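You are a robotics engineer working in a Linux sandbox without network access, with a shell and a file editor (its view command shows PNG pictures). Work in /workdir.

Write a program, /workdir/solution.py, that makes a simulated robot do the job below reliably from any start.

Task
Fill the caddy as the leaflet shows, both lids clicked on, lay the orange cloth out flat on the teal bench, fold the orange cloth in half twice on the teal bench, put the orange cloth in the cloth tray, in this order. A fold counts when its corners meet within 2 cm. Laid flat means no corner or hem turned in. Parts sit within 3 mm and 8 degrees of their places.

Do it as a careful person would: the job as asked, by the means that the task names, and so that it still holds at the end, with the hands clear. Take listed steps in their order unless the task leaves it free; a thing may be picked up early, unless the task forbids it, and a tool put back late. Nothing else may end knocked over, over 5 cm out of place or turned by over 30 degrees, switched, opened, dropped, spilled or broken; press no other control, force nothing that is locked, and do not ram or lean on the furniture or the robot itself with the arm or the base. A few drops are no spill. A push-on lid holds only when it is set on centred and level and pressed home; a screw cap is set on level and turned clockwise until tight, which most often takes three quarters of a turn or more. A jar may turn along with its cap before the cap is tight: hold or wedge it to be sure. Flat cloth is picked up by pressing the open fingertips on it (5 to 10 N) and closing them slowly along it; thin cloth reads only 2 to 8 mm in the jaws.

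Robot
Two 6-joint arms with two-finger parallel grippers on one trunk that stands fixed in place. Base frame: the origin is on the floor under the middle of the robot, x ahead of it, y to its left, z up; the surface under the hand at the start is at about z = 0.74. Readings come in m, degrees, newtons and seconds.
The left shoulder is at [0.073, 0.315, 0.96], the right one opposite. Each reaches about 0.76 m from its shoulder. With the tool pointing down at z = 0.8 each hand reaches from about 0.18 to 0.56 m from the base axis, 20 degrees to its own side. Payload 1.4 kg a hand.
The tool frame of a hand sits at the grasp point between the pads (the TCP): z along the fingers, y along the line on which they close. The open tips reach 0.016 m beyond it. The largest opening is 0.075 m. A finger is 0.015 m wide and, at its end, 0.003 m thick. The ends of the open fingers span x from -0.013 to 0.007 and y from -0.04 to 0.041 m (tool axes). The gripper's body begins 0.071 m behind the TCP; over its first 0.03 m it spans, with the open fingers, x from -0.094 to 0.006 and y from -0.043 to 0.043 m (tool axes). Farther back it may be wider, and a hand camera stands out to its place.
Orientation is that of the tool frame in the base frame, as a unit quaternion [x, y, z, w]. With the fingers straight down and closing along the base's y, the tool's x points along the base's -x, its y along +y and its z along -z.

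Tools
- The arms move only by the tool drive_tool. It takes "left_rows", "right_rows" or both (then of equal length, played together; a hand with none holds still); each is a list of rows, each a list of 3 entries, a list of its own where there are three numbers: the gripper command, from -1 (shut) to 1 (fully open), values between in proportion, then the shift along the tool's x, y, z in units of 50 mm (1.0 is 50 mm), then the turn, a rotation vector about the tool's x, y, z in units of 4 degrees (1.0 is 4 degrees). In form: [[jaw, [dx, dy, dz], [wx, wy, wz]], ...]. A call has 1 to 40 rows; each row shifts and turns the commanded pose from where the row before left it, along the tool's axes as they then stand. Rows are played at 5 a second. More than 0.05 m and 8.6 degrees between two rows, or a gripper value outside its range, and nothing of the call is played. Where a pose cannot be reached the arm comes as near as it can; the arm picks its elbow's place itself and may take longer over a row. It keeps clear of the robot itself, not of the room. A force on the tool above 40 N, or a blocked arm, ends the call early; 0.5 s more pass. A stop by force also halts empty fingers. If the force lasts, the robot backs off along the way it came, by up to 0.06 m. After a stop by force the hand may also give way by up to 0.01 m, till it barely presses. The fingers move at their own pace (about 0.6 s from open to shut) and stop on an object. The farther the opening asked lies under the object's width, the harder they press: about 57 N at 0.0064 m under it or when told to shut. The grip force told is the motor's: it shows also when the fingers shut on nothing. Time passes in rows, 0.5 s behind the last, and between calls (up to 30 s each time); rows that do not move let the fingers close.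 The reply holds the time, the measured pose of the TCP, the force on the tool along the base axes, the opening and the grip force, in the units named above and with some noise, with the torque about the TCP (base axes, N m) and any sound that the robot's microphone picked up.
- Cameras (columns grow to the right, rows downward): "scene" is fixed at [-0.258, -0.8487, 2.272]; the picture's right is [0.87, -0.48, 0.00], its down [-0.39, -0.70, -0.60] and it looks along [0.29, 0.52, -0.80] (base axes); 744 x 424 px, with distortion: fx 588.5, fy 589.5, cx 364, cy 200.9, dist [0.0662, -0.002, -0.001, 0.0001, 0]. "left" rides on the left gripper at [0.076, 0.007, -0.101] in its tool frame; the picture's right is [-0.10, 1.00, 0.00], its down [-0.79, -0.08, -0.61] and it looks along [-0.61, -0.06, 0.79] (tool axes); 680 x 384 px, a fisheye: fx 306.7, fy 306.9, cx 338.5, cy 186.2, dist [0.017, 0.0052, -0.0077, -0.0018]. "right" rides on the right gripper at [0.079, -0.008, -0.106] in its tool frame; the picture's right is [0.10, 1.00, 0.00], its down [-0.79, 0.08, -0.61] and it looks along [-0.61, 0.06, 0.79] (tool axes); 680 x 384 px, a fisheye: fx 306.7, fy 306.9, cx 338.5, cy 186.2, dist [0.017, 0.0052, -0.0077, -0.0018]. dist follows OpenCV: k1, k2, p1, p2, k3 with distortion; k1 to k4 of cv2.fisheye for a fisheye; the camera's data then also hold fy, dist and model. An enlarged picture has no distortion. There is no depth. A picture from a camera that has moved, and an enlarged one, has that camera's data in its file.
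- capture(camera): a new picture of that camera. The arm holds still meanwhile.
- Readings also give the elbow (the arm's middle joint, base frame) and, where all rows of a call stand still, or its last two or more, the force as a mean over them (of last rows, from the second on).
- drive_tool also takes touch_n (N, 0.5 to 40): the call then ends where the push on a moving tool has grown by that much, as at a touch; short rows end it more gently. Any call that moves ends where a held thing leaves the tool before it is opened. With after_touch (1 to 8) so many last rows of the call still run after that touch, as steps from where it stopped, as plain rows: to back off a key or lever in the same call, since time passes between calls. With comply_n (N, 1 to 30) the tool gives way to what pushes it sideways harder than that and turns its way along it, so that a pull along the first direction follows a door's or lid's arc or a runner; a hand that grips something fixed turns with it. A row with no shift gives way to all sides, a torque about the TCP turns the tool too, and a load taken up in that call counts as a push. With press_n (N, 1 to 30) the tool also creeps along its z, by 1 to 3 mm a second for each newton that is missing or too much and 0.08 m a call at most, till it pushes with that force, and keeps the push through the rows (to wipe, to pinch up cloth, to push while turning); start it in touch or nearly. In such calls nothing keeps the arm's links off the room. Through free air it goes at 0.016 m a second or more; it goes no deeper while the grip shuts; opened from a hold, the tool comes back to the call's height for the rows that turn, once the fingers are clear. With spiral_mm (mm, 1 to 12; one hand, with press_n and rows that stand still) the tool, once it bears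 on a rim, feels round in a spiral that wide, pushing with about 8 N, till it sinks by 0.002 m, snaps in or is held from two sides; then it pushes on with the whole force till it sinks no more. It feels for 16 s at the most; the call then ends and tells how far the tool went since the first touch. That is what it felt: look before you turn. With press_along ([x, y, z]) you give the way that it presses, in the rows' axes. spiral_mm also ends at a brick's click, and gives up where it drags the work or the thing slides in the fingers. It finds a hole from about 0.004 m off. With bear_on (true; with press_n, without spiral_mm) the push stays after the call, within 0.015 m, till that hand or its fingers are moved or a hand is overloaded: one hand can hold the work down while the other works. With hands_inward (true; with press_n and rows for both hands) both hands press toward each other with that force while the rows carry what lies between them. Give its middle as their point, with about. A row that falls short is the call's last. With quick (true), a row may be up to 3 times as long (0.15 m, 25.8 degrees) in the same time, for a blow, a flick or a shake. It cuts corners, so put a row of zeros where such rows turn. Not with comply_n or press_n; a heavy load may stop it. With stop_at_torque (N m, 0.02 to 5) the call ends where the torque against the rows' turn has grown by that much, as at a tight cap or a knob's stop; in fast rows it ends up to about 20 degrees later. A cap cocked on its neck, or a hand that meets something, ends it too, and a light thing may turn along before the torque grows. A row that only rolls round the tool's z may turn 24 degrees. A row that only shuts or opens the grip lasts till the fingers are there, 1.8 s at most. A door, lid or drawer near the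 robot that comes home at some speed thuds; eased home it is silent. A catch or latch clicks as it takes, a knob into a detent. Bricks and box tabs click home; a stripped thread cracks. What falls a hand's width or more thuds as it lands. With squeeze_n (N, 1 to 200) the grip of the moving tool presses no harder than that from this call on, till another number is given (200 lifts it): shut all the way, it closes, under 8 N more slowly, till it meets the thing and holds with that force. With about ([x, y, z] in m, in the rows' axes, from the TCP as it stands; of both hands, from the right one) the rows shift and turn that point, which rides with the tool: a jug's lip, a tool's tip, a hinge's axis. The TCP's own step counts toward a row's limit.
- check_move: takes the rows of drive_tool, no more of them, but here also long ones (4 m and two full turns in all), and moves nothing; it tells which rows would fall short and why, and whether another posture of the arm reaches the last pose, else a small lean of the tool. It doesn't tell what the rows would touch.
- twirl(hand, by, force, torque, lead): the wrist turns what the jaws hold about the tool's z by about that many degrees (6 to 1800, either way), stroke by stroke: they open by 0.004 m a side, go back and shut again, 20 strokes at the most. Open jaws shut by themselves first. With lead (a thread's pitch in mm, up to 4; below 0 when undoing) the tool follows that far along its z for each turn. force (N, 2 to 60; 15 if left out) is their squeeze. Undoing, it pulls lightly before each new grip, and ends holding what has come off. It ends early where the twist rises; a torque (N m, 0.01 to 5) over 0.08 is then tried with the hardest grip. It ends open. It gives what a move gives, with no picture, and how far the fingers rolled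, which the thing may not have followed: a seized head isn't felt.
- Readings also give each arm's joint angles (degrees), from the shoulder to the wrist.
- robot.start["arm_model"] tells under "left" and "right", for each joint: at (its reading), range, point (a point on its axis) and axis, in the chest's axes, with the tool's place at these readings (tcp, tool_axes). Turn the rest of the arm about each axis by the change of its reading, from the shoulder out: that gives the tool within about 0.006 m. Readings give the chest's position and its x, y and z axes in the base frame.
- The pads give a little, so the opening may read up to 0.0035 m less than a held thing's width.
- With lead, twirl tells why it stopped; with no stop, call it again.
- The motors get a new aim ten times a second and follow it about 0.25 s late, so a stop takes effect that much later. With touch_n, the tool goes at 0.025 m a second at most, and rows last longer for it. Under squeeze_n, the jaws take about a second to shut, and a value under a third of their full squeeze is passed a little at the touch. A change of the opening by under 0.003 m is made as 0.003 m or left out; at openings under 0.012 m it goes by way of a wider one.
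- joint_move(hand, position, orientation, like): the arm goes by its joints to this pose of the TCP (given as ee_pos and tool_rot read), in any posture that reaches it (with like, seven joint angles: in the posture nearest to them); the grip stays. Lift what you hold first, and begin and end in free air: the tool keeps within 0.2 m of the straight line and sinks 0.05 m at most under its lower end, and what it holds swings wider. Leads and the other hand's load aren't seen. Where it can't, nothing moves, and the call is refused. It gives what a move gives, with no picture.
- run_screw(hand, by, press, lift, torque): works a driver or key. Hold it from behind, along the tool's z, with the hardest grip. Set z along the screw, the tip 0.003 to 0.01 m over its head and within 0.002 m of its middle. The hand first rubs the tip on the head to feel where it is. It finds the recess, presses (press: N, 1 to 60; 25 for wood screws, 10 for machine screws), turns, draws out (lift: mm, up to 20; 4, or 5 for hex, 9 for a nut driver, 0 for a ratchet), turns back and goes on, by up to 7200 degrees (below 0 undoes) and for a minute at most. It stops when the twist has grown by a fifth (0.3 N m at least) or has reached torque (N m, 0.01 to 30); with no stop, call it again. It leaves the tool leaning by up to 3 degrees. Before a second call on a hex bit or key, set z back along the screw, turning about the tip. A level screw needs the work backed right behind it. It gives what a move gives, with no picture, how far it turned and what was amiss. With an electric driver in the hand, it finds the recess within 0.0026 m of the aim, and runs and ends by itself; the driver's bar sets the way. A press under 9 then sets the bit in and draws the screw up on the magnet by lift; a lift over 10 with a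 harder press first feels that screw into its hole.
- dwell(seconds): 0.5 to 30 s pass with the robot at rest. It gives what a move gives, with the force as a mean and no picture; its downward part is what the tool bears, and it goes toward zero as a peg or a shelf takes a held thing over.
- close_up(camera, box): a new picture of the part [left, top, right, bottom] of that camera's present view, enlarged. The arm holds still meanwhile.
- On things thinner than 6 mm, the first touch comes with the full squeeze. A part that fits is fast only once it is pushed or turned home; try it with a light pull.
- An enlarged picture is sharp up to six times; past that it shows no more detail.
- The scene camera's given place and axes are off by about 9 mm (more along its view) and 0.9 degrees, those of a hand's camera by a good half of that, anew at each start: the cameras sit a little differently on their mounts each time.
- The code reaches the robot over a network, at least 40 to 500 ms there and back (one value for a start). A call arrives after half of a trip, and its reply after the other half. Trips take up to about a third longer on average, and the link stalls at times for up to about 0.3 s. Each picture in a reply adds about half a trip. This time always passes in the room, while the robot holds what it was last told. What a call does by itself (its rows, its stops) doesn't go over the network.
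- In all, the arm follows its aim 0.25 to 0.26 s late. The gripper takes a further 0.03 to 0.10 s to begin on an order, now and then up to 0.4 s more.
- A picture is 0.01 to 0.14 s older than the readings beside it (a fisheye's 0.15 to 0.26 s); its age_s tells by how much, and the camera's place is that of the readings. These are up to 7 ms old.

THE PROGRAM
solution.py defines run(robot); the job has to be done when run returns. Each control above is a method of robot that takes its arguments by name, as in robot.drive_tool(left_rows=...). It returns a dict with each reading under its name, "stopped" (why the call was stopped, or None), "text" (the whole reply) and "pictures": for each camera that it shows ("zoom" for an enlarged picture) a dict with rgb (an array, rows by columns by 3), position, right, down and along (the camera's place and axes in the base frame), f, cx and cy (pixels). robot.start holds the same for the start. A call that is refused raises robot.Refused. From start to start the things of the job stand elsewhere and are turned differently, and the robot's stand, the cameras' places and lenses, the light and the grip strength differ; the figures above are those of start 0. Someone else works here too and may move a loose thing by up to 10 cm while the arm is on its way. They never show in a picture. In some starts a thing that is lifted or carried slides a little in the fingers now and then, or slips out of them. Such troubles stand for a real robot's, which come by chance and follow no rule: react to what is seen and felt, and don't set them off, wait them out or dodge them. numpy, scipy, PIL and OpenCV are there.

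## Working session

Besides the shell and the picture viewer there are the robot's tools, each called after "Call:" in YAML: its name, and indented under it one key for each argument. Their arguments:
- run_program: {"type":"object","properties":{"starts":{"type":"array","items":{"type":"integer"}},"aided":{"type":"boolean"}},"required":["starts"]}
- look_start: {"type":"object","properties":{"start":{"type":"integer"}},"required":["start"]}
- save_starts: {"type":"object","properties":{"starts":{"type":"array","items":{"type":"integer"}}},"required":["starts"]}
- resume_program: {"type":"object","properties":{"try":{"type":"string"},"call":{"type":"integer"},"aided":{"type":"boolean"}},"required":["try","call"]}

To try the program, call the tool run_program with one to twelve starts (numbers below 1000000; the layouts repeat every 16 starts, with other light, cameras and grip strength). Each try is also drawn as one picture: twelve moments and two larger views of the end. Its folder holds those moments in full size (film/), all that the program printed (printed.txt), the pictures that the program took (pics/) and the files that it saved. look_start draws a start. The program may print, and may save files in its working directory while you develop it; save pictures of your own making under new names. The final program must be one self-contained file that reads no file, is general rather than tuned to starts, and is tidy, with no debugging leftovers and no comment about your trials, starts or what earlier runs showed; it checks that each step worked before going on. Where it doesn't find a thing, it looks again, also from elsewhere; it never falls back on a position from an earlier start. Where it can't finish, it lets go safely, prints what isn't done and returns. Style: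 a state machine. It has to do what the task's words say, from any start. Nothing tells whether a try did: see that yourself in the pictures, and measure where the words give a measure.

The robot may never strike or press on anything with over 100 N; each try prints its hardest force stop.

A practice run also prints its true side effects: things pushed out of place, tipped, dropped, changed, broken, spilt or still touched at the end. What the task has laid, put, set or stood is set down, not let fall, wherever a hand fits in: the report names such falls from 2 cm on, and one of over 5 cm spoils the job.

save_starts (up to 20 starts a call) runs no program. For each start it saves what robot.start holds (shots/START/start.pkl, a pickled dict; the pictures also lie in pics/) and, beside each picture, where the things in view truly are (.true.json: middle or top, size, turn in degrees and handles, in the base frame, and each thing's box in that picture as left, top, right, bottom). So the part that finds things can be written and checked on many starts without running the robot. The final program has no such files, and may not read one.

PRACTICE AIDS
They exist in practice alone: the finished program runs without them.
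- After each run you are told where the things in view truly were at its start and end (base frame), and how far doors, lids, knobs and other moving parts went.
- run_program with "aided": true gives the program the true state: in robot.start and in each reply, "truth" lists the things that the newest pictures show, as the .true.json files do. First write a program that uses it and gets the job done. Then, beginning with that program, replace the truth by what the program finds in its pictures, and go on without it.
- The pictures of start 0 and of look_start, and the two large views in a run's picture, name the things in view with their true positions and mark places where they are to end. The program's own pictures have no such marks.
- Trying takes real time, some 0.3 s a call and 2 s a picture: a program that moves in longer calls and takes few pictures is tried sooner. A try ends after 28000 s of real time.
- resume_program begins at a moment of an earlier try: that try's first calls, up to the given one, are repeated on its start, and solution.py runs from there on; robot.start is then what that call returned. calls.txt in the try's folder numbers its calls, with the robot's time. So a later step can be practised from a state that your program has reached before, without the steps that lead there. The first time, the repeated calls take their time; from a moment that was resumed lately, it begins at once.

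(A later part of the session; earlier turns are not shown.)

```bash
cd /workdir/src; cat p8_job.py; cat z0.py; cat x0.py; cat dbg.py
```

```text
# --------------------------------------------------------- the state machine

STEPS = ("fill the caddy", "lay the cloth out flat", "fold the cloth twice", "put the cloth in the tray")
MOST_VISITS = {"calibrate": 3, "find_part": 5, "insert_part": 18, "inspect_cloth": 40, "spread_cloth": 12,
               "drag_cloth": 30, "fold_once": 5, "stow_cloth": 4}
SETBACKS = (Trouble, ValueError, IndexError, cv2.error)
SEARCH = ((0, 0), (0.12, 0), (0, 0.15), (0, -0.2))


class Job:
    """Each state does one thing, checks it and returns the state that follows. A setback leads to a recovery state."""

    def __init__(self, robot):
        self.hands = Hands(robot)
        self.caddy, self.cloth = Caddy(self.hands), Cloth(self.hands)
        self.steps_done, self.visits = 0, Counter()
        self.part, self.attempts = None, 0
        self.middle = self.shape = self.crease = None
        self.drags = self.misses = 0
        self.scraped = False

    def run(self, state):
        while state is not None:
            name = state.__name__
            self.visits[name, self.part] += 1
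            if self.visits[name, self.part] > MOST_VISITS.get(name, 12):
                print(f"Giving up: {name} has been tried too often.")
                state = self.finish
            try:
                state = state()
            except SETBACKS as setback:
                print(f"{name}: {setback}")
                state = self.recover_cloth if self.steps_done else self.recover_part if self.part else self.calibrate

    def calibrate(self):
        self.hands.calibrate()
        return self.choose_part

    def choose_part(self):
        self.part = next((name for name in PARTS if name not in self.caddy.seated), None)
        self.attempts = 0
        if self.part is None:
            self.hands.maps.pop("cloth", None)
            self.steps_done, self.middle = 1, self.cloth.site
            return self.inspect_cloth
        return self.take_part if self.part in self.caddy.parts.poses else self.find_part

    def find_part(self):
        self.caddy.survey()
        if self.part in self.caddy.parts.poses:
            return self.take_part
        if PARTS[self.part].on == "caddy" and self.caddy.sits(self.part):
            self.caddy.seated.append(self.part)
            return self.choose_part
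        raise Trouble(f"the {self.part} was not found")

    def take_part(self):
        self.caddy.take(self.part)
        return self.carry_part

    def carry_part(self):
        self.caddy.carry(self.part)
        return self.set_part_down if self.caddy.spot else self.insert_part

    def set_part_down(self):
        self.caddy.set_down(self.part)
        return self.take_part

    def insert_part(self):
        if self.caddy.insert(self.part, self.attempts):
            return self.release_part
        self.attempts += 1
        if self.attempts < 6:
            return self.insert_part
        self.attempts = 0
        self.caddy.divert(self.part)
        return self.carry_part

    def release_part(self):
        """Let go of a part that was felt to go home. Should it not show there, see whether it has come out again."""
        caddy, part = self.caddy, self.part
        caddy.let_go(part, caddy.seat(part).pose)
        if not caddy.sits(part):
            caddy.survey()
            if part in caddy.parts.poses:
                return self.take_part
            print(f"The {part} was felt to go home, but could not be made out in its place.")
        caddy.seated.append(part)
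        caddy.parts.note(part, caddy.seat(part).pose)
        return self.choose_part

    def recover_part(self):
        self.caddy.withdraw(self.part)
        return self.carry_part if self.caddy.holds(self.part) else self.find_part

    def inspect_cloth(self):
        """Decide by the cloth's outline whether it is flat, wants smoothing, or has to be taken up and spread."""
        self.steps_done, self.misses = 1, self.misses + 1
        self.shape = shape = self.cloth.see(self.middle + vec(SEARCH[(self.misses - 1) % len(SEARCH)], 0))
        self.middle, self.misses = self.cloth.site, 0
        uneven, near = shape.unevenness(), shape.is_near()
        placed = near and shape.middles[1, 1] > self.cloth.tray.p[1] + 0.135
        blunt = shape.bluntness.max() > 0.0115 + 0.001 * self.visits["scrape_corner", None]
        if placed and not blunt and uneven < min(0.045 + 0.0015 * self.visits["inspect_cloth", None], 0.07):
            self.steps_done = 2
            return self.fold_once
        if blunt and near and self.drags >= 2 and uneven < 0.1 and not shape.is_narrow() and not self.scraped:
            return self.scrape_corner
        stuck = shape.is_narrow() or near and (self.drags >= 4 or self.drags >= 2 and uneven > 0.1)
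        return self.spread_cloth if stuck or shape.area < 0.68 * CLOTH ** 2 else self.drag_cloth

    def spread_cloth(self):
        self.middle, self.drags, self.scraped = self.cloth.spread(self.shape), 0, False
        return self.inspect_cloth

    def scrape_corner(self):
        self.drags, self.scraped = 0, True
        self.cloth.scrape(self.shape)
        return self.inspect_cloth

    def drag_cloth(self):
        self.drags += 1
        self.middle = self.cloth.drag(self.shape, self.shape.is_near())
        return self.inspect_cloth

    def fold_once(self):
        self.crease = self.cloth.fold_once(self.shape)
        return self.fold_again

    def fold_again(self):
        self.middle = self.cloth.fold_twice(*self.crease)
        return self.inspect_packet

    def inspect_packet(self):
        self.shape = self.cloth.see(self.middle)
        if not self.shape.is_quarter():
            raise Trouble("the cloth's corners do not meet")
        self.steps_done = 3
        return self.stow_cloth

    def stow_cloth(self):
        self.cloth.stow(self.shape)
        return self.inspect_tray

    def inspect_tray(self):
        self.shape = self.cloth.see(self.cloth.tray.p, [self.hands.right])
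        if not self.cloth.in_tray(self.shape):
            raise Trouble("the cloth is not wholly in the tray")
        self.steps_done = 4
        return self.finish

    def recover_cloth(self):
        self.cloth.put_down()
        return self.inspect_packet if self.steps_done == 3 and self.visits["inspect_packet", None] < 4 else self.inspect_cloth

    def finish(self):
        """Set down whatever is still held, take the hands clear and tell what is left undone."""
        with suppress(*SETBACKS):
            if self.part and self.caddy.holds(self.part):
                self.caddy.divert(self.part)
                self.caddy.carry(self.part)
                self.caddy.set_down(self.part)
            elif 0 < self.steps_done < len(STEPS):
                self.cloth.put_down()
        with suppress(*SETBACKS):
            self.hands.park(self.hands.left, self.hands.right)
        undone = STEPS[self.steps_done:]
        print("Not done: " + "; ".join(undone) + "." if undone else "The job is done.")


def run(robot):
    job = Job(robot)
    job.run(job.calibrate)

def nth(first):
    import glob
    return int(_os.environ.get('NTH',0)) if 'FAKE' in globals() else max(int(d.split('/')[-1][:3]) for d in glob.glob('/workdir/runs/[0-9][0-9][0-9]_*'))-first
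def aided(m): return bool(getattr(m,'truth',None)) and 'orange cloth' in m.truth
def rect(p,hx,hy,yaw=0):
    q=p+np.array([[1,1,0],[-1,1,0],[-1,-1,0],[1,-1,0.]])*[hx,hy,0]@turn(UP*np.radians(yaw)).T
    return Shape(np.vstack([np.linspace(q[i-1],q[i],100) for i in range(4)])[:,:2])
_see=Cloth.see
def _s(self,target,arms=None):
    m=self.hands
    if 'FAKE' in globals():
        try: _see(self,target,arms)
        except Trouble as e:
            if 'not found' not in str(e) and 'not clear' not in str(e): raise
        return rect(target,*SCRIPT.pop(0))
    s=_see(self,target,arms); tag=STATE[0][8:]; txt=''; c=s.corners
    if aided(m):
        t=truth(m,'orange cloth'); c=corners(m)
        if tag=='cloth' and s.area>.9*CLOTH**2: m.order=[int(np.argmin(norm((c-k)[:,:2]))) for k in s.corners]
        c=c[getattr(m,'order',slice(None))]; d=norm(c[:,None]-c[None]); e=norm((c[:,None]-c[None])[...,:2])
        txt='open %.2f top %d'%(t['lies_open'],t['top_z']*1e3-740)
        if tag!='cloth': txt+=' MAX %d xy %d %s'%(d.max()*1e3,e.max()*1e3,mm(c-c.mean(0)*[1,1,0]-UP*BENCH_Z))
    log('see',m.calls,tag,s.outline[:,:2],s.tips[:,:2],c)
    say('see',tag,m.calls,'A%.2f U%.3f'%(s.area/CLOTH**2,s.unevenness()),'at',mm(s.centre[:2]),'len',mm(s.lengths),'blunt',mm(s.bluntness),txt)
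    return s
Cloth.see=_s
_pinch=Cloth.pinch
def _p(self,st,*a,**k):
    try: _pinch(self,st,*a,**k)
    finally: say('  pinch',self.hands.calls,*['%s %.0f/%.0f/%.0f w%.1f %s'%(a.name[0],*a.stance[1:],a.width*1e3,mm(a.stance.tip)) for a,s in st.items()])
def peek(self,tag):
    m=self.hands
    if aided(m) and 'FAKE' not in globals() and PEEK:
        r=m.reply; m.picture('right'); m.reply=r; c=corners(m)[getattr(m,'order',slice(None))]; say('  peek',tag,m.calls,mm(m.right.stance.tip),mm(c-on_bench(m.right.stance.tip)))
PEEK=True
def _p2(self,st,*a,**k):
    _p(self,st,*a,**k)
    if STATE[0] in('stow_cloth','fold_once'): peek(self,'pinched')
Cloth.pinch=_p2
_ld=Cloth.lead
def _l(self,h):
    _ld(self,h)
    if self.hands.calls and 0: peek(self,'led')
Cloth.lead=_l
_td=Cloth.touch_down
def _t(self,*a):
    _td(self,*a)
    if STATE[0]=='stow_cloth': peek(self,'down')
Cloth.touch_down=_t
_ho=Cloth.hoist
def _h(self,*a):
    _ho(self,*a)
    if STATE[0]=='fold_once': peek(self,'hung')
Cloth.hoist=_h
_sh=Cloth.shut
def _sh2(self,*a):
    _sh(self,*a)
    if STATE[0]=='stow_cloth': say('  shut w%.1f %.0f/%.0f/%.0f'%(self.right.width*1e3,*self.right.stance[1:])); peek(self,'pinched')
Cloth.shut=_sh2
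_rel=Cloth.release
def _r(self,arms,*a,**k):
    say('  drop',self.hands.calls,*['%s %.0f/%.0f/%.0f w%.1f %s'%(a.name[0],*a.stance[1:],a.width*1e3,mm(a.stance.tip)) for a in arms])
    if STATE[0]=='stow_cloth' or STATE[0]=='fold_once': peek(self,'laid')
    _rel(self,arms,*a,**k)
Cloth.release=_r
def rel(m,P):
    c=corners(m)[getattr(m,'order',slice(None))]-P; return mm(c)
_far=farthest
def farthest(points,way):
    r=_far(points,way); m=JOB[0].hands
    if STATE[0]=='fold_again': say('     seen',m.calls,mm((r-JOB[0].crease[0])[:2]))
    return r
_ol=Cloth._outline
def _lo(plan,pictures,*a):
    m=JOB[0].hands
    if STATE[0]=='fold_again':
        P=JOB[0].crease[0]; say('  far',m.calls,'held',mm((m.right.stance.tip-P)),'%.0f/%.0f/%.0f'%m.right.stance[1:],'cam',mm(pictures[0].pose.p-P),rel(m,P) if aided(m) and 'FAKE' not in globals() else '')
    return _ol(plan,pictures,*a)
Cloth._outline=staticmethod(_lo)
if 'FAKE' in globals():
    def _fo(plan,pictures,z=0):
        if plan is ZONE: return _ol(plan,pictures)
        m=JOB[0].hands; P=JOB[0].crease[0]; h=on_bench(m.right.stance.tip); w=heading(h-P)
        say('  far',m.calls,'held',mm((m.right.stance.tip-P)),'%.0f/%.0f/%.0f'%m.right.stance[1:],'cam',mm(pictures[0].pose.p-P))
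        return np.vstack([np.linspace(c,c-d,50) for c in ((h+towards(w)*.01+towards(w-90)*.136)[:2],(P+[.138,.152,0])[:2]) for d in ([.1,0],[0,.1])])
    Cloth._outline=staticmethod(_fo)
    SCRIPT=eval(_os.environ.get('S','[(.09,.11,10),(.12,.13,0),(.14,.08,0),(.12,.13,0),(.15,.12),(.15,.12),(.152,.152),(.076,.076),(.076,.076)]'))
STATE=['']; JOB=[None]
def wrap(name):
    f=getattr(Job,name)
    def g(self):
        m=self.hands; STATE[0]=name; JOB[0]=self; self.next=name
        if name=='inspect_cloth' and getattr(self,'cloth_only',0): m.posts={n:Post(to_world(m.survey.pose_of('caddy'),vec(x,y,.006)),r,.1) for n,(x,y,r) in HOLES.items()}
        if getattr(m,'calls',0)>CAP and self.steps_done<2 and name!='finish': say('CAP'); return None
        if ONCE and name in('inspect_cloth','finish') and self.visits['fold_once',None]: return None
        if name in MARK and hasattr(m,'calls'): checkpoint(m,self,name)
        elif name not in QUIET: say('>',name,getattr(m,'calls',0),self.part or '')
        try: return f(self)
        except Exception as e:
            say('TROUBLE',name,m.calls,repr(e),[(x.name,x.lineno) for x in _tb.extract_tb(e.__traceback__)][2:] if not isinstance(e,Trouble) else _tb.extract_tb(e.__traceback__)[-2].name,m.reply['text'][:160] if m.reply.get('stopped') else ''); raise
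    g.__name__=name; setattr(Job,name,g)
MARK=('choose_part','spread_cloth','drag_cloth','scrape_corner','fold_once','fold_again','stow_cloth','inspect_tray'); QUIET=('inspect_cloth','inspect_packet')
def work(robot):
    for n in [n for n in vars(Job) if n[0]!='_' and n!='run']: wrap(n)
    if 'FAKE' in globals() or RESUME:
        if 'FAKE' in globals(): o=begin(robot)
        elif RESUME=='auto': o=restore('/workdir/runs/%s.pkl'%open('/workdir/next.txt').read().split()[nth(FIRST)])
        else: o=restore('/workdir/runs/%s.pkl'%RESUME)
        if isinstance(o,Job): job=o
        else:
            job=Job(robot); job.hands=o; job.caddy=getattr(o,'job',None) or Caddy(o); job.cloth=Cloth(o); job.next='choose_part'
            if 'FAKE' in globals(): o.maps={}; o.truth={}
    else:
        job=Job(robot); job.hands.truth={t['name']:t for t in robot.start.get('truth',[]) if 'centre' in t}; job.next='calibrate'
    if ONLY=='cloth' and len(job.caddy.seated)<6: job.caddy.seated=list(PARTS); job.cloth_only=True
    if ONLY=='caddy': job.inspect_cloth=job.finish
    tweak(job)
    job.run(getattr(job,job.next))
def tweak(job):
    global GRASP
    GRASP=[(.026,.044,4,.024),(.032,.05,4,.027),(.026,.044,0,.024)][int(abs(job.hands.robot.start['pictures']['scene']['position'][0])*1e4)%3]; say('variant',GRASP)
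ONCE=True
ONLY='cloth'
CAP=190
def run(robot): guarded(robot, work)
def corners(m): return np.array(truth(m,'orange cloth')['own_corners'])+gauge(m)
def mm(a): return str((np.asarray(a)*1e3).round().astype(int).tolist())
def tell(m,tag):
    t=truth(m,'orange cloth'); say(tag,m.calls,'open',t['lies_open'],'top',t['top_z'],mm(corners(m)))
def _js(s):
    import json; return json.load(open(f'/workdir/shots/{s}/pics/000_scene.true.json'))['things']
def layout(robot):
    if 'FAKE' in globals(): return FAKE
    def key(T): return np.array([t for t in T if t['name']=='orange cloth'][0]['own_corners'])
    k=int(np.argmin([np.abs(key(_js(s))-key(robot.start['truth'])).sum() for s in range(16)]))
    base=_pk.load(open(f'/workdir/shots/{k}/start.pkl','rb'))['pictures']['scene']
    return k+16*int(norm(np.array(base['position'])-robot.start['pictures']['scene']['position'])>1e-3)
def begin(robot):
    """fresh: calibrate; resumed: the checkpoint whose hands stand as now"""
    import glob
    if 'FAKE' in globals():
        m=restore(glob.glob('/workdir/runs/018_start0/ck*.pkl')[0]); m.posts={}; m.variant=FAKE; m.stage=0
        for a in m.arms.values(): a.told=a.chain.forward(a.q)
        if _os.environ.get('XY'):
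            X,Y=map(float,_os.environ['XY'].split(',')); m.survey.state[38:40]=X-.005,Y+.26; m.survey.state[41:43]=X-.105,Y-.4
            m.posts={n:Post(to_world(m.survey.pose_of('caddy'),vec(x,y,.006)),r,.1) for n,(x,y,r) in HOLES.items()}
        return m
    if RESUME=='auto':
        import glob
        q=np.array(robot.start['left_joint angles']+robot.start['right_joint angles']) if 'left_ee_pos' in robot.start else None
        run,call=eval(open('/workdir/next.txt').read())[nth(FIRST)]; ck=sorted(glob.glob('/workdir/runs/%s/ck*.pkl'%run),key=lambda f:int(f.split('ck')[-1][:-4])); m=restore([f for f in ck if int(f.split('ck')[-1][:-4])<=call][-1])
        m.calls=call; m.call('dwell',seconds=.5)
        for a in m.arms.values(): a.jaw=a.width*(a.width>.005); a.astray=True; m.regain(a)
        return m
    if RESUME: return restore('/workdir/runs/%s.pkl'%RESUME)
    m=Hands(robot); m.variant=layout(robot); m.stage=0; m.calibrate()
    m.truth={**{t['name']:t for t in robot.start['truth'] if 'centre' in t},**m.truth}; checkpoint(m); return m


import pickle as _pk, time as _tm, os as _os, traceback as _tb
LOG = []
def log(*a):
    LOG.append(a)
def say(*a):
    LOG.append(('say', ' '.join(np.array2string(x, precision=4, suppress_small=True, max_line_width=200) if isinstance(x, np.ndarray) else (f'{x:.4f}' if isinstance(x, float) else str(x)) for x in a)))
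def dump():
    _pk.dump(LOG, open('log.pkl', 'wb'))
    open('say.txt', 'w').write('\n'.join(e[1] for e in LOG if e[0] == 'say')+'\n')
_call = Motion.call
def _logged(self, control, **arguments):
    r = _call(self, control, **arguments)
    self.calls = getattr(self, 'calls', 0) + 1
    if r.get('truth'): self.truth = {**getattr(self,'truth',{}), **{t['name']: t for t in r['truth'] if 'centre' in t or 'bench' in t['name']}}
    LOG.append(('call', self.calls, control, arguments, r))
    return r
Motion.call = _logged
_look = Hands.look
def _looked(self, arm, *a, **k):
    p = _look(self, arm, *a, **k)
    LOG.append(('look', self.calls, arm.name, tuple(p.pose), tuple(p.tool), p.opening, self.survey.state.copy()))
    return p
Hands.look = _looked
def truth(m, name):
    return {**{t['name']: t for t in m.robot.start.get('truth', []) if 'centre' in t or 'bench' in t['name']}, **getattr(m, 'truth', {})}[name]
def gauge(m):
    if 'centre' not in truth(m,'cloth tray'): m.truth['cloth tray']['centre']=m.truth['cloth tray']['top']
    return vec((m.survey.pose_of('caddy').p[:2] - truth(m, 'cleaning caddy')['centre'][:2] + m.survey.pose_of('tray').p[:2] - truth(m, 'cloth tray')['centre'][:2]) / 2, 0)
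class _P(_pk.Pickler):
    def persistent_id(self, o):
        if o is _ROBOT[0]: return 'robot'
        if isinstance(o, type) and globals().get(o.__name__) is o and o.__module__ == __name__: return 'class:' + o.__name__
class _U(_pk.Unpickler):
    def persistent_load(self, i): return _ROBOT[0] if i == 'robot' else globals()[i[6:]]
_ROBOT = [None]
def checkpoint(m, obj=None, tag=''):
    say('checkpoint', m.calls, tag, 't=%.0f' % m.reply.get('time_s',0))
    reply, m.reply = m.reply, {k: v for k, v in m.reply.items() if k != 'pictures'}
    _P(open('ck%d.pkl' % m.calls, 'wb')).dump(obj or m); m.reply = reply
def restore(path):
    o = _U(open(path, 'rb')).load(); m = getattr(o, 'hands', o)
    m.__dict__.setdefault('maps',{}); m.__dict__.setdefault('snaps',0)
    for a in m.arms.values(): a.__dict__.setdefault('astray', False); a.chain=Chain(_ROBOT[0].start['arm_model'][a.name], np.array(_ROBOT[0].start['chest position'])) if 'FAKE' in globals() else a.chain
    return o
def guarded(robot, work):
    _ROBOT[0] = robot
    try: work(robot)
    except Exception as e: say("EXC",repr(e),[(f.name,f.lineno) for f in _tb.extract_tb(e.__traceback__)][1:]); print("EXC",repr(e)[:150])
    finally: dump()
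```

```bash
cd /workdir/src; cat p0_head.py p1_arm.py
```

```text
"""Fill the cleaning caddy, then flatten the cloth, fold it twice and put it in the tray."""
import itertools
import re
from collections import Counter, namedtuple
from contextlib import suppress

import cv2
import numpy as np
from scipy.linalg import block_diag
from scipy.ndimage import gaussian_filter1d
from scipy.spatial.transform import Rotation

BENCH_Z = 0.74
HANDS = ("left", "right")
OPEN = 0.075
TIP = 0.015
UP = np.array([0.0, 0.0, 1.0])


class Trouble(Exception):
    """A step did not work; the state machine decides whether to try again."""


# ------------------------------------------------------------------ geometry

Pose = namedtuple("Pose", "p R")
Stance = namedtuple("Stance", "tip yaw lean roll", defaults=(0.0, 0.0))


def vec(*parts):
    return np.hstack(parts).astype(float)


def norm(v):
    return np.linalg.norm(v, axis=-1)


def unit(v):
    v = np.asarray(v, float)
    return v / (norm(v)[..., None] + 1e-12)


def dot(a, b):
    return (a * b).sum(-1)


def cross(a, b):
    return a[..., [1, 2, 0]] * b[..., [2, 0, 1]] - a[..., [2, 0, 1]] * b[..., [1, 2, 0]]


def spun(axis, angle, v):
    """Vectors turned about unit axes."""
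    cos, sin = np.cos(angle)[..., None], np.sin(angle)[..., None]
    return v * cos + cross(axis, v) * sin + axis * dot(axis, v)[..., None] * (1 - cos)


def turn(rotvec):
    return cv2.Rodrigues(np.asarray(rotvec, float))[0]


def turn_of(matrix):
    return Rotation.from_matrix(matrix).as_rotvec()


def squared_up(matrix):
    u, _, v = np.linalg.svd(matrix)
    return u @ v


def angle_about(axis, a, b):
    return np.arctan2(dot(axis, cross(a, b)), dot(a, b) - dot(a, axis) * dot(b, axis))


def wrapped(angle):
    return (angle + np.pi) % (2 * np.pi) - np.pi


def heading(v):
    return np.degrees(np.arctan2(v[1], v[0]))


def towards(degrees):
    angle = np.radians(degrees)
    return np.stack([np.cos(angle), np.sin(angle), 0 * angle], -1)


def on_bench(xy):
    xy = np.asarray(xy)[..., :2]
    return np.concatenate([xy, np.full_like(xy[..., :1], BENCH_Z)], -1)


def pointing(yaw=0.0, lean=0.0, roll=0.0):
    """Tool axes: the camera looks along yaw; the fingers lean that way, and roll to its left."""
    yaw, lean, roll = np.broadcast_arrays(yaw, lean, roll)
    across, down = (spun(towards(yaw), np.radians(roll), v) for v in (towards(yaw + 90), -UP))
    along = spun(across, -np.radians(lean), down)
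    return np.stack([cross(across, along), across, along], -1)


def tipped(tip, yaw, lean, roll=0.0):
    """The tool's pose with the lowest edge of its fingertips at a point."""
    rot, edge = pointing(yaw, lean, roll), 0.006 * np.clip(np.asarray(lean) / 10, -1, 1)
    return Pose(tip - rot[..., 2] * TIP - rot[..., 0] * edge[..., None], rot)


def stance_of(pose):
    _, across, along = pose.R.T
    yaw = heading(cross(across, UP))
    lean, roll = np.degrees(np.arcsin(np.clip([along @ towards(yaw), across[2]], -1, 1)))
    return Stance(pose.p - tipped(0, yaw, lean, roll).p, yaw, lean, roll)


def stacked(poses):
    return Pose(*map(np.array, zip(*poses)))


def picked(poses, which):
    return Pose(poses.p[which], poses.R[which])


def shifted(pose, by):
    return Pose(pose.p + by, pose.R)


def between(a, b, part):
    return Pose(a.p + (b.p - a.p) * part, a.R @ turn(turn_of(a.R.T @ b.R) * part))


def to_world(pose, points):
    return pose.p + np.asarray(points) @ pose.R.T


def carried(poses, points):
    """Where each of several poses takes the same points."""
    return poses.p[..., None, :] + points @ np.swapaxes(poses.R, -1, -2)


def to_local(pose, points):
    return (np.asarray(points) - pose.p) @ pose.R


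def joint(outer, inner):
    """A pose that is given in the axes of another."""
    return Pose(to_world(outer, inner.p), outer.R @ inner.R)


def relative(outer, pose):
    return Pose(to_local(outer, pose.p), outer.R.T @ pose.R)


def upright(point):
    return Pose(point, np.eye(3))

# ---------------------------------------------------------------------- arms

JOINTS = [0, 1, 3, 4, 5, 6]
LIMIT_MARGIN = np.radians(3.0)
HAND_MASS_CENTRE = np.array([-0.04, 0.0, -0.12])
STIFFNESS = np.array([80.0, 80.0, 80.0, 10.0, 10.0, 10.0])
BACKMOST_SHOULDER = np.radians(-26)
LEAST_BEND = np.radians(15)
RUN_UP = np.radians([0.4, 1.3, 1.8, 1.8, 1.0, 1.0])
HAND_BALLS = np.array([(0, 0, 0), (-0.044, 0.035, -0.08), (-0.044, -0.035, -0.08), (-0.044, 0, -0.166),
                       (0.078, 0, -0.115)])
BALL_RADII = np.array([0.025, 0.054, 0.054, 0.078, 0.05, 0.075, 0.07, 0.075, 0.082])
PLATFORM_EDGE = np.array([0.16, 0.87])


def apart(first, second):
    """The gap between two arms, given the middles of their balls."""
    return (norm(first[..., None, :] - second[..., None, :, :]) - BALL_RADII - BALL_RADII[:, None]).min((-1, -2))


class Chain:
    """Kinematics of one arm: a turret, three parallel pitch joints and a two-axis wrist."""

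    def __init__(self, model, chest):
        self.at = np.radians(model["at"])[JOINTS]
        self.low, self.high = np.radians(model["range"])[JOINTS].T
        self.points = np.array(model["point"])[JOINTS] + chest
        self.axes = unit(np.array(model["axis"])[JOINTS])
        self.tool = Pose(np.array(model["tcp"]) + chest, squared_up(np.array(model["tool_axes"]).T))
        self.wrist = self.points[5] + self.axes[5] * ((self.points[4] - self.points[5]) @ self.axes[5])
        self.radial = cross(self.axes[1], UP)
        self.base = self.points[0]
        self.upper, self.fore = (self._in_plane(link) for link in np.diff(self.points[1:4], axis=0))
        self.low[1:3] = BACKMOST_SHOULDER, self.at[2] - np.angle(self.fore / self.upper) + LEAST_BEND

    def frames(self, q):
        """The tool's pose, and a point on and the direction of each joint's axis."""
        rot, shift, points, axes = np.eye(3), np.zeros(3), [], []
        for point, axis, angle in zip(self.points, self.axes, q - self.at):
            points.append(rot @ point + shift)
            axes.append(rot @ axis)
            step = turn(axis * angle)
            shift, rot = shift + rot @ (point - step @ point), rot @ step
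        return Pose(rot @ self.tool.p + shift, rot @ self.tool.R), np.array(points), np.array(axes)

    def forward(self, q):
        return self.frames(q)[0]

    def jacobian(self, q, at=None):
        pose, points, axes = self.frames(q)
        return np.vstack([np.cross(axes, (pose.p if at is None else at) - points).T, axes.T])

    def _in_plane(self, v):
        return v[..., 2] + 1j * dot(v, self.radial)

    def links(self, q):
        """Where the elbow and the forearm's end are, for one or many sets of joint angles."""
        swing, first, second = np.moveaxis(q - self.at, -1, 0)[:3]
        elbow = spun(self.axes[1], first, self.points[2] - self.points[1]) + self.points[1] - self.base
        end = spun(self.axes[1], first + second, self.points[3] - self.points[2]) + elbow
        return [self.base + spun(self.axes[0], swing, point) for point in (elbow, end)]

    def inverse(self, pose):
        """Elbow-up joint angles for one or many poses; beyond reach the elbow comes out straight."""
        pitch_axis, tool = self.axes[1], self.tool
        wrist = pose.p + pose.R @ to_local(tool, self.wrist) - self.base
        swing = angle_about(UP, self.radial, wrist)
        wrist, back, along = (spun(UP, -swing, v) for v in (wrist, pose.R[..., 0], pose.R[..., 2]))
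        tilt_axis = np.sign(self.axes[4] @ cross(pitch_axis, tool.R[:, 2])) * unit(cross(pitch_axis, along))
        pitch = angle_about(pitch_axis, self.axes[4], tilt_axis)
        link, tool_back, tool_along, roll_axis = (spun(pitch_axis, pitch, v) for v in (
            self.points[3] - self.wrist, tool.R[:, 0], tool.R[:, 2], self.axes[5]))
        span = self._in_plane(self.base + wrist + link - self.points[1])
        cosine = (abs(self.upper) ** 2 + abs(span) ** 2 - abs(self.fore) ** 2) / (2 * abs(self.upper) * abs(span))
        elbow = abs(self.upper) * span / abs(span) * np.exp(-1j * np.arccos(np.clip(cosine, -1, 1)))
        first, second = np.angle(elbow / self.upper), np.angle((span - elbow) / self.fore)
        tilt = angle_about(tilt_axis, tool_along, along)
        roll = angle_about(spun(tilt_axis, tilt, roll_axis), spun(tilt_axis, tilt, tool_back), back)
        q = self.at + np.stack([swing * self.axes[0][2], first, second - first, pitch - second, tilt, roll], -1)
        middle = (self.low + self.high) / 2
        return middle + wrapped(q - middle)

    def room(self, q):
        return np.minimum(q - self.low, self.high - q).min(-1)

    def refine(self, q, pose, spread=0.001):
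        """Joint angles near q that fit a read pose."""
        for _ in range(2):
            now, jac = self.forward(q), self.jacobian(q)
            weight = 1 / vec([1e-4] * 3, [spread] * 3)
            miss = vec(pose.p - now.p, turn_of(pose.R @ now.R.T)) * weight
            jac = jac * weight[:, None]
            q = q + np.linalg.solve(jac.T @ jac + np.eye(6) / 0.001 ** 2, jac.T @ miss)
        return q


class Arm:
    """One arm: its readings, the pose it was last told, its friction and its calibration."""

    strictness = 1.0

    def __init__(self, name, start):
        self.name = name
        self.chain = Chain(start["arm_model"][name], np.array(start["chest position"]))
        self.q = self.chain.at.copy()
        self.told = self.chain.tool
        self.jaw = self.width = start[name + "_width"]
        self.force = np.zeros(3)
        self.squeeze = 0.0
        self.drag = np.radians([[0.35, 1.1, 0.8, 0.8, 0.8, 0.8]]) * [[-1], [1]]
        self.way = np.zeros(6)
        self.astray = False
        self.errors = np.zeros(13)
        camera = Picture(start["pictures"][name]).pose
        self.mount = Pose(to_local(self.chain.tool, camera.p), self.chain.tool.R.T @ camera.R)

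    def read(self, reply):
        name = self.name
        if name + "_ee_pos" not in reply:
            return
        pose = Pose(np.array(reply[name + "_ee_pos"]), Rotation.from_quat(reply[name + "_tool_rot"]).as_matrix())
        self.q = self.chain.refine(np.radians(reply[name + "_joint angles"])[JOINTS], pose)
        self.width = reply[name + "_width"]
        self.squeeze = reply[name + "_finger_force"]
        self.force = np.array(reply.get(name + "_mean force", reply[name + "_force"]))

    def error_basis(self, q, pose):
        """How the joints' true angles depend on their errors: offsets, the elbow's sag and the turret's scale."""
        chain = self.chain
        lever = pose.p + pose.R @ HAND_MASS_CENTRE - chain.links(q)[0]
        basis = np.tile(np.eye(6, 8), q.shape[:-1] + (1, 1))
        basis[..., 2, 6] = dot(cross(lever, -UP), spun(chain.axes[0], q[..., 0] - chain.at[0], chain.axes[2]))
        basis[..., 0, 7] = q[..., 0]
        return basis

    def true_pose(self, q, errors):
        """The errors are eight of the joints, then the shift and the tilt of the arm's foot."""
        tool = self.chain.forward(q + self.error_basis(q, self.chain.forward(q)) @ errors[:8])
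        foot, tilt = self.chain.base, turn(vec(errors[11:], 0))
        return Pose(foot + errors[8:11] + tilt @ (tool.p - foot), tilt @ tool.R)

    def error_jacobian(self, q):
        pose = self.chain.forward(q)
        swivel = np.cross(np.eye(3), pose.p - self.chain.base).T
        foot = np.block([[np.eye(3), swivel], [np.zeros((3, 3)), np.eye(3)]])
        return np.hstack([self.chain.jacobian(q) @ self.error_basis(q, pose), foot[:, :5]])

    @property
    def pose(self):
        return self.true_pose(self.q, self.errors)

    @property
    def stance(self):
        return stance_of(self.pose)

    @property
    def laden(self):
        return self.width > self.jaw + 0.0008 and self.jaw < 0.001

    def solve(self, pose):
        """The readings at which the tool truly has a pose, or each of many."""
        foot, tilt = self.chain.base, turn(vec(self.errors[11:], 0))
        pose = Pose(foot + (pose.p - foot - self.errors[8:11]) @ tilt, tilt.T @ pose.R)
        q = self.chain.inverse(pose)
        return q - self.error_basis(q, pose) @ self.errors[:8]

    def reaches(self, pose, margin=LIMIT_MARGIN):
        return self.chain.room(self.solve(pose)) >= margin

    def balls(self, pose):
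        """The middles of balls that enclose hand and forearm."""
        elbow, end = (point[..., None, :] for point in self.chain.links(self.solve(pose)))
        return np.concatenate([carried(pose, HAND_BALLS), end + (elbow - end) * [[0], [0.28], [0.56], [0.85]]], -2)

    def comfortable(self, pose, sag=0.0):
        """Whether poses are well in reach and, even if commanded that much lower, clear of the robot's platform."""
        beyond = np.maximum(self.balls(pose)[..., ::2] - PLATFORM_EDGE - [0, sag], 0)
        return self.reaches(pose, 2 * LIMIT_MARGIN) & np.all(norm(beyond) > BALL_RADII - 0.005, -1)

    def joints_for(self, pose):
        if not self.reaches(pose, 0.0):
            raise Trouble(f"the {self.name} hand cannot reach {np.round(pose.p, 3)}")
        return self.solve(pose)

    @property
    def lag(self):
        return self.chain.refine(self.chain.inverse(self.told), self.told) - self.q

    def commands(self, path, share=1.0):
        """Joint commands that lead each moving joint by its friction."""
        lead, before, out = self.lag.clip(*self.drag), self.q, []
        for q in path:
            moving = np.abs(q - before) > np.radians(0.025)
            way = np.sign(q - before)
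            drag = np.where(way > 0, self.drag[1], self.drag[0])
            lead = np.where(moving, drag * share, lead)
            self.way = np.where(moving, way, self.way)
            before = np.where(moving, q, before)
            out.append(q + lead if self.chain.room(q + lead) > 0 else q)
        return out

    def effort(self, q, force, point=(0, 0, TIP)):
        """The lead of the joints that makes a point of the tool push with a force."""
        return self.chain.jacobian(q, to_world(self.chain.forward(q), point))[:3].T @ force / STIFFNESS

    def learn(self, before):
        """Take the lag of the joints that have just slid as their friction."""
        lag = self.lag
        for joint, moved in enumerate(self.q - before):
            if moved * self.way[joint] > np.radians(0.08) and abs(lag[joint]) < np.radians(3):
                side = int(moved > 0)
                gain = 0.8 if abs(moved) < np.radians(3) else 0.3
                self.drag[side, joint] += gain * (lag[joint] - self.drag[side, joint])
        self.drag.sort(axis=0)


class Motion:
    """Moves the arms in true coordinates and takes pictures."""

    def __init__(self, robot):
        self.robot = robot
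        self.arms = {name: Arm(name, robot.start) for name in HANDS}
        self.reply, self.snaps = robot.start, 0

    def call(self, control, **arguments):
        try:
            reply = getattr(self.robot, control)(**arguments)
        except self.robot.Refused as refusal:
            raise Trouble(f"{control} was refused: {refusal}") from refusal
        for arm in self.arms.values():
            arm.read(reply)
        self.reply = reply
        self.snaps += bool(re.search(r"heard:.*(snap|click)", reply["text"]))
        return reply

    def play(self, tracks, **options):
        """Play lists of (commanded pose, opening), one for each arm. True if all of it ran."""
        count = max(len(track) for track in tracks.values())
        tracks = {arm: [(arm.told, arm.jaw)] + track + track[-1:] * (count - len(track))
                  for arm, track in tracks.items()}
        steps = {arm: [track[0]] for arm, track in tracks.items()}
        for i in range(count):
            pairs = {arm: track[i:i + 2] for arm, track in tracks.items()}
            size = max(max(norm(b.p - a.p) / 0.049, norm(turn_of(a.R.T @ b.R)) / np.radians(8.4))
                       for (a, _), (b, _) in pairs.values())
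            parts = int(size) + 1
            for arm, ((a, _), (b, jaw)) in pairs.items():
                steps[arm] += [(between(a, b, (k + 1) / parts), jaw) for k in range(parts)]
        total = len(next(iter(steps.values()))) - 1
        return all(self._drive({arm: track[i:i + 41] for arm, track in steps.items()}, options)
                   for i in range(0, total, 40))

    def _drive(self, tracks, options):
        rows = {arm.name + "_rows": [[float(np.clip(2 * jaw / OPEN - 1, -1, 1)),
                                      (to_local(a, b.p) / 0.05).round(7).tolist(),
                                      (np.degrees(turn_of(a.R.T @ b.R)) / 4).round(7).tolist()]
                                     for (a, _), (b, jaw) in zip(track, track[1:])]
                for arm, track in tracks.items()}
        reply = self.call("drive_tool", **rows, **options)
        cut = reply["stopped"] or "out of reach" in reply["text"]
        row = re.search(r"row (\d+)", reply["stopped"] or reply["text"]) if cut else None
        for arm, track in tracks.items():
            last = min(int(row.group(1)), len(track) - 1) if row else len(track) - 1
            arm.told, arm.jaw = track[last]
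            if "row's line" in reply["text"]:
                along = unit(arm.told.p - track[last - 1][0].p)
                arm.told = shifted(arm.told, along * ((arm.chain.forward(arm.q).p - arm.told.p) @ along))
            elif cut:
                arm.told = between(track[last - 1][0], arm.told, 0.5)
            arm.astray |= bool(cut)
        if "now the measured one" in reply["text"]:
            for arm in self.arms.values():
                arm.told, arm.astray = arm.chain.forward(arm.q), False
        return not cut

    def follow(self, paths, jaws=None, share=1.0, rest=0, press=0.0, **options):
        """Take the arms through lists of joint readings, one a row, with the fingertips pressing down so hard."""
        tracks, befores = {}, {}
        for arm, path in paths.items():
            self.regain(arm)
            openings = np.broadcast_to(arm.jaw if jaws is None else jaws, len(path))
            track = [(arm.chain.forward(q + arm.effort(q, -press * UP)), jaw)
                     for q, jaw in zip(arm.commands(path, share), openings)]
            tracks[arm], befores[arm] = track + track[-1:] * rest, arm.q
        done = self.play(tracks, **options)
        if done and not press:
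            for arm, before in befores.items():
                arm.learn(before)
        return done

    @staticmethod
    def paces(length, step):
        """Parts of a way, one a row, that start and end gently."""
        count = int(np.ceil(length / step)) or 1
        weights = np.minimum(np.minimum(np.arange(1, count + 3), np.arange(count + 2, 0, -1)), 3.0)
        if count < 3:
            weights = np.ones(count)
        return np.cumsum(weights) / weights.sum()

    def through(self, ways, step, **options):
        """Move at an even pace through lists of joint readings, equally many for each arm."""
        knots = {arm: np.array([arm.q, *way]) for arm, way in ways.items()}
        lengths = [np.maximum(norm(np.diff([arm.chain.forward(q).p for q in way], axis=0)),
                              0.25 * np.abs(np.diff(way, axis=0)).max(1)) for arm, way in knots.items()]
        marks = vec(0, np.cumsum(np.max(lengths, 0) + 1e-6))
        parts = self.paces(marks[-1], step) * marks[-1]
        return self.follow({arm: np.column_stack([np.interp(parts, marks, joint) for joint in way.T])
                            for arm, way in knots.items()}, **options)

    def straight(self, goals, step=0.02, **options):
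        """Move the tools along straight lines, cutting past what is out of reach on the way."""
        ways = {}
        for arm, goal in goals.items():
            poses = [between(arm.pose, goal, part) for part in np.arange(1, 8) / 8]
            way = np.array([arm.q, *map(arm.solve, poses), arm.joints_for(goal)])
            known = np.flatnonzero(vec(1, arm.chain.room(way[1:]) >= 0))
            ways[arm] = np.column_stack([np.interp(range(1, 9), known, joint) for joint in way[known].T])
        return self.through(ways, step, **options)

    def settle(self, goals, within=0.0005, tries=5, point=np.zeros(3)):
        """Creep on until a point of each tool is where the goals have it."""
        for _ in range(tries):
            paths = {}
            for arm, goal in goals.items():
                now = arm.pose
                if (norm(to_world(now, point) - to_world(goal, point)) > within
                        or norm(turn_of(goal.R @ now.R.T)) > np.radians(0.2) + within * 8):
                    paths[arm] = [arm.joints_for(goal)]
            if not paths or not self.follow(paths, share=0.95, rest=1):
                return

    def edge_in(self, arm, goal, onward, point, tries):
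        """Come to a pose with each joint sliding as it will when the tool goes on from there, so that friction repeats."""
        self.regain(arm)
        q = arm.joints_for(goal)
        way = arm.solve(shifted(goal, onward)) - q
        side, joints = (way > 0).astype(int), np.arange(6)
        start = q - np.sign(way) * np.maximum(np.abs(way), RUN_UP)
        for _ in range(tries):
            lead = arm.drag[side, joints]
            back = start + arm.drag[1 - side, joints]
            knots = arm.q + arm.lag, back, back, start + lead, q + lead + 0.15 * (start - q), q + lead, q + lead
            parts = int(4 + norm(arm.pose.p - goal.p) / 0.01), 2, 2, 6, 3, 1
            path = np.vstack([np.linspace(a, b, count + 1)[1:] for a, b, count in zip(knots, knots[1:], parts)])
            if not self.play({arm: [(arm.chain.forward(command), arm.jaw) for command in path]}):
                raise Trouble(f"a move was stopped: {self.reply['stopped'] or 'out of reach'}")
            arm.drag[side, joints] += 0.7 * (arm.lag - lead)
            miss = to_world(arm.pose, point) - to_world(goal, point)
            if norm(miss * [1, 1, 0.3]) < 0.0007:
                break

    def go_on(self, arm, shift, step):
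        """Move on the way that the joints are sliding, with the same lead."""
        lead, pose = arm.lag, arm.pose
        return self.play({arm: [(arm.chain.forward(arm.solve(shifted(pose, shift * part)) + lead), arm.jaw)
                                for part in self.paces(norm(shift), step)]})

    def regain(self, arm):
        """In free air, make sure of the commanded pose after a call that was cut short."""
        if arm.astray:
            now, arm.astray = arm.chain.forward(arm.q), False
            with suppress(Trouble):
                self.call("joint_move", hand=arm.name, position=now.p.tolist(),
                          orientation=Rotation.from_matrix(now.R).as_quat().tolist())
                arm.told = now

    def push(self, loads, point=(0, 0, TIP), rows=3, **options):
        """Lead each tool from where it stands so that a point of it presses with a force."""
        return self.play({arm: [(arm.chain.forward(arm.q + arm.lag + arm.effort(arm.q, force, point) * share), arm.jaw)
                                for share in np.arange(1, rows + 1) / rows] for arm, force in loads.items()}, **options)

    def grip(self, arms, opening, rows=1, drift=np.zeros(3), **options):
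        """Open or shut the fingers, evenly over some rows, while the hands drift."""
        return self.play({arm: [(shifted(arm.told, drift * part), arm.jaw + (opening - arm.jaw) * part)
                                for part in np.arange(1, rows + 1) / rows] for arm in arms}, **options)

    def picture(self, camera, box=None):
        if box is None:
            return Picture(self.call("capture", camera=camera)["pictures"][camera])
        return Picture(self.call("close_up", camera=camera, box=[int(v) for v in box])["pictures"]["zoom"])
```

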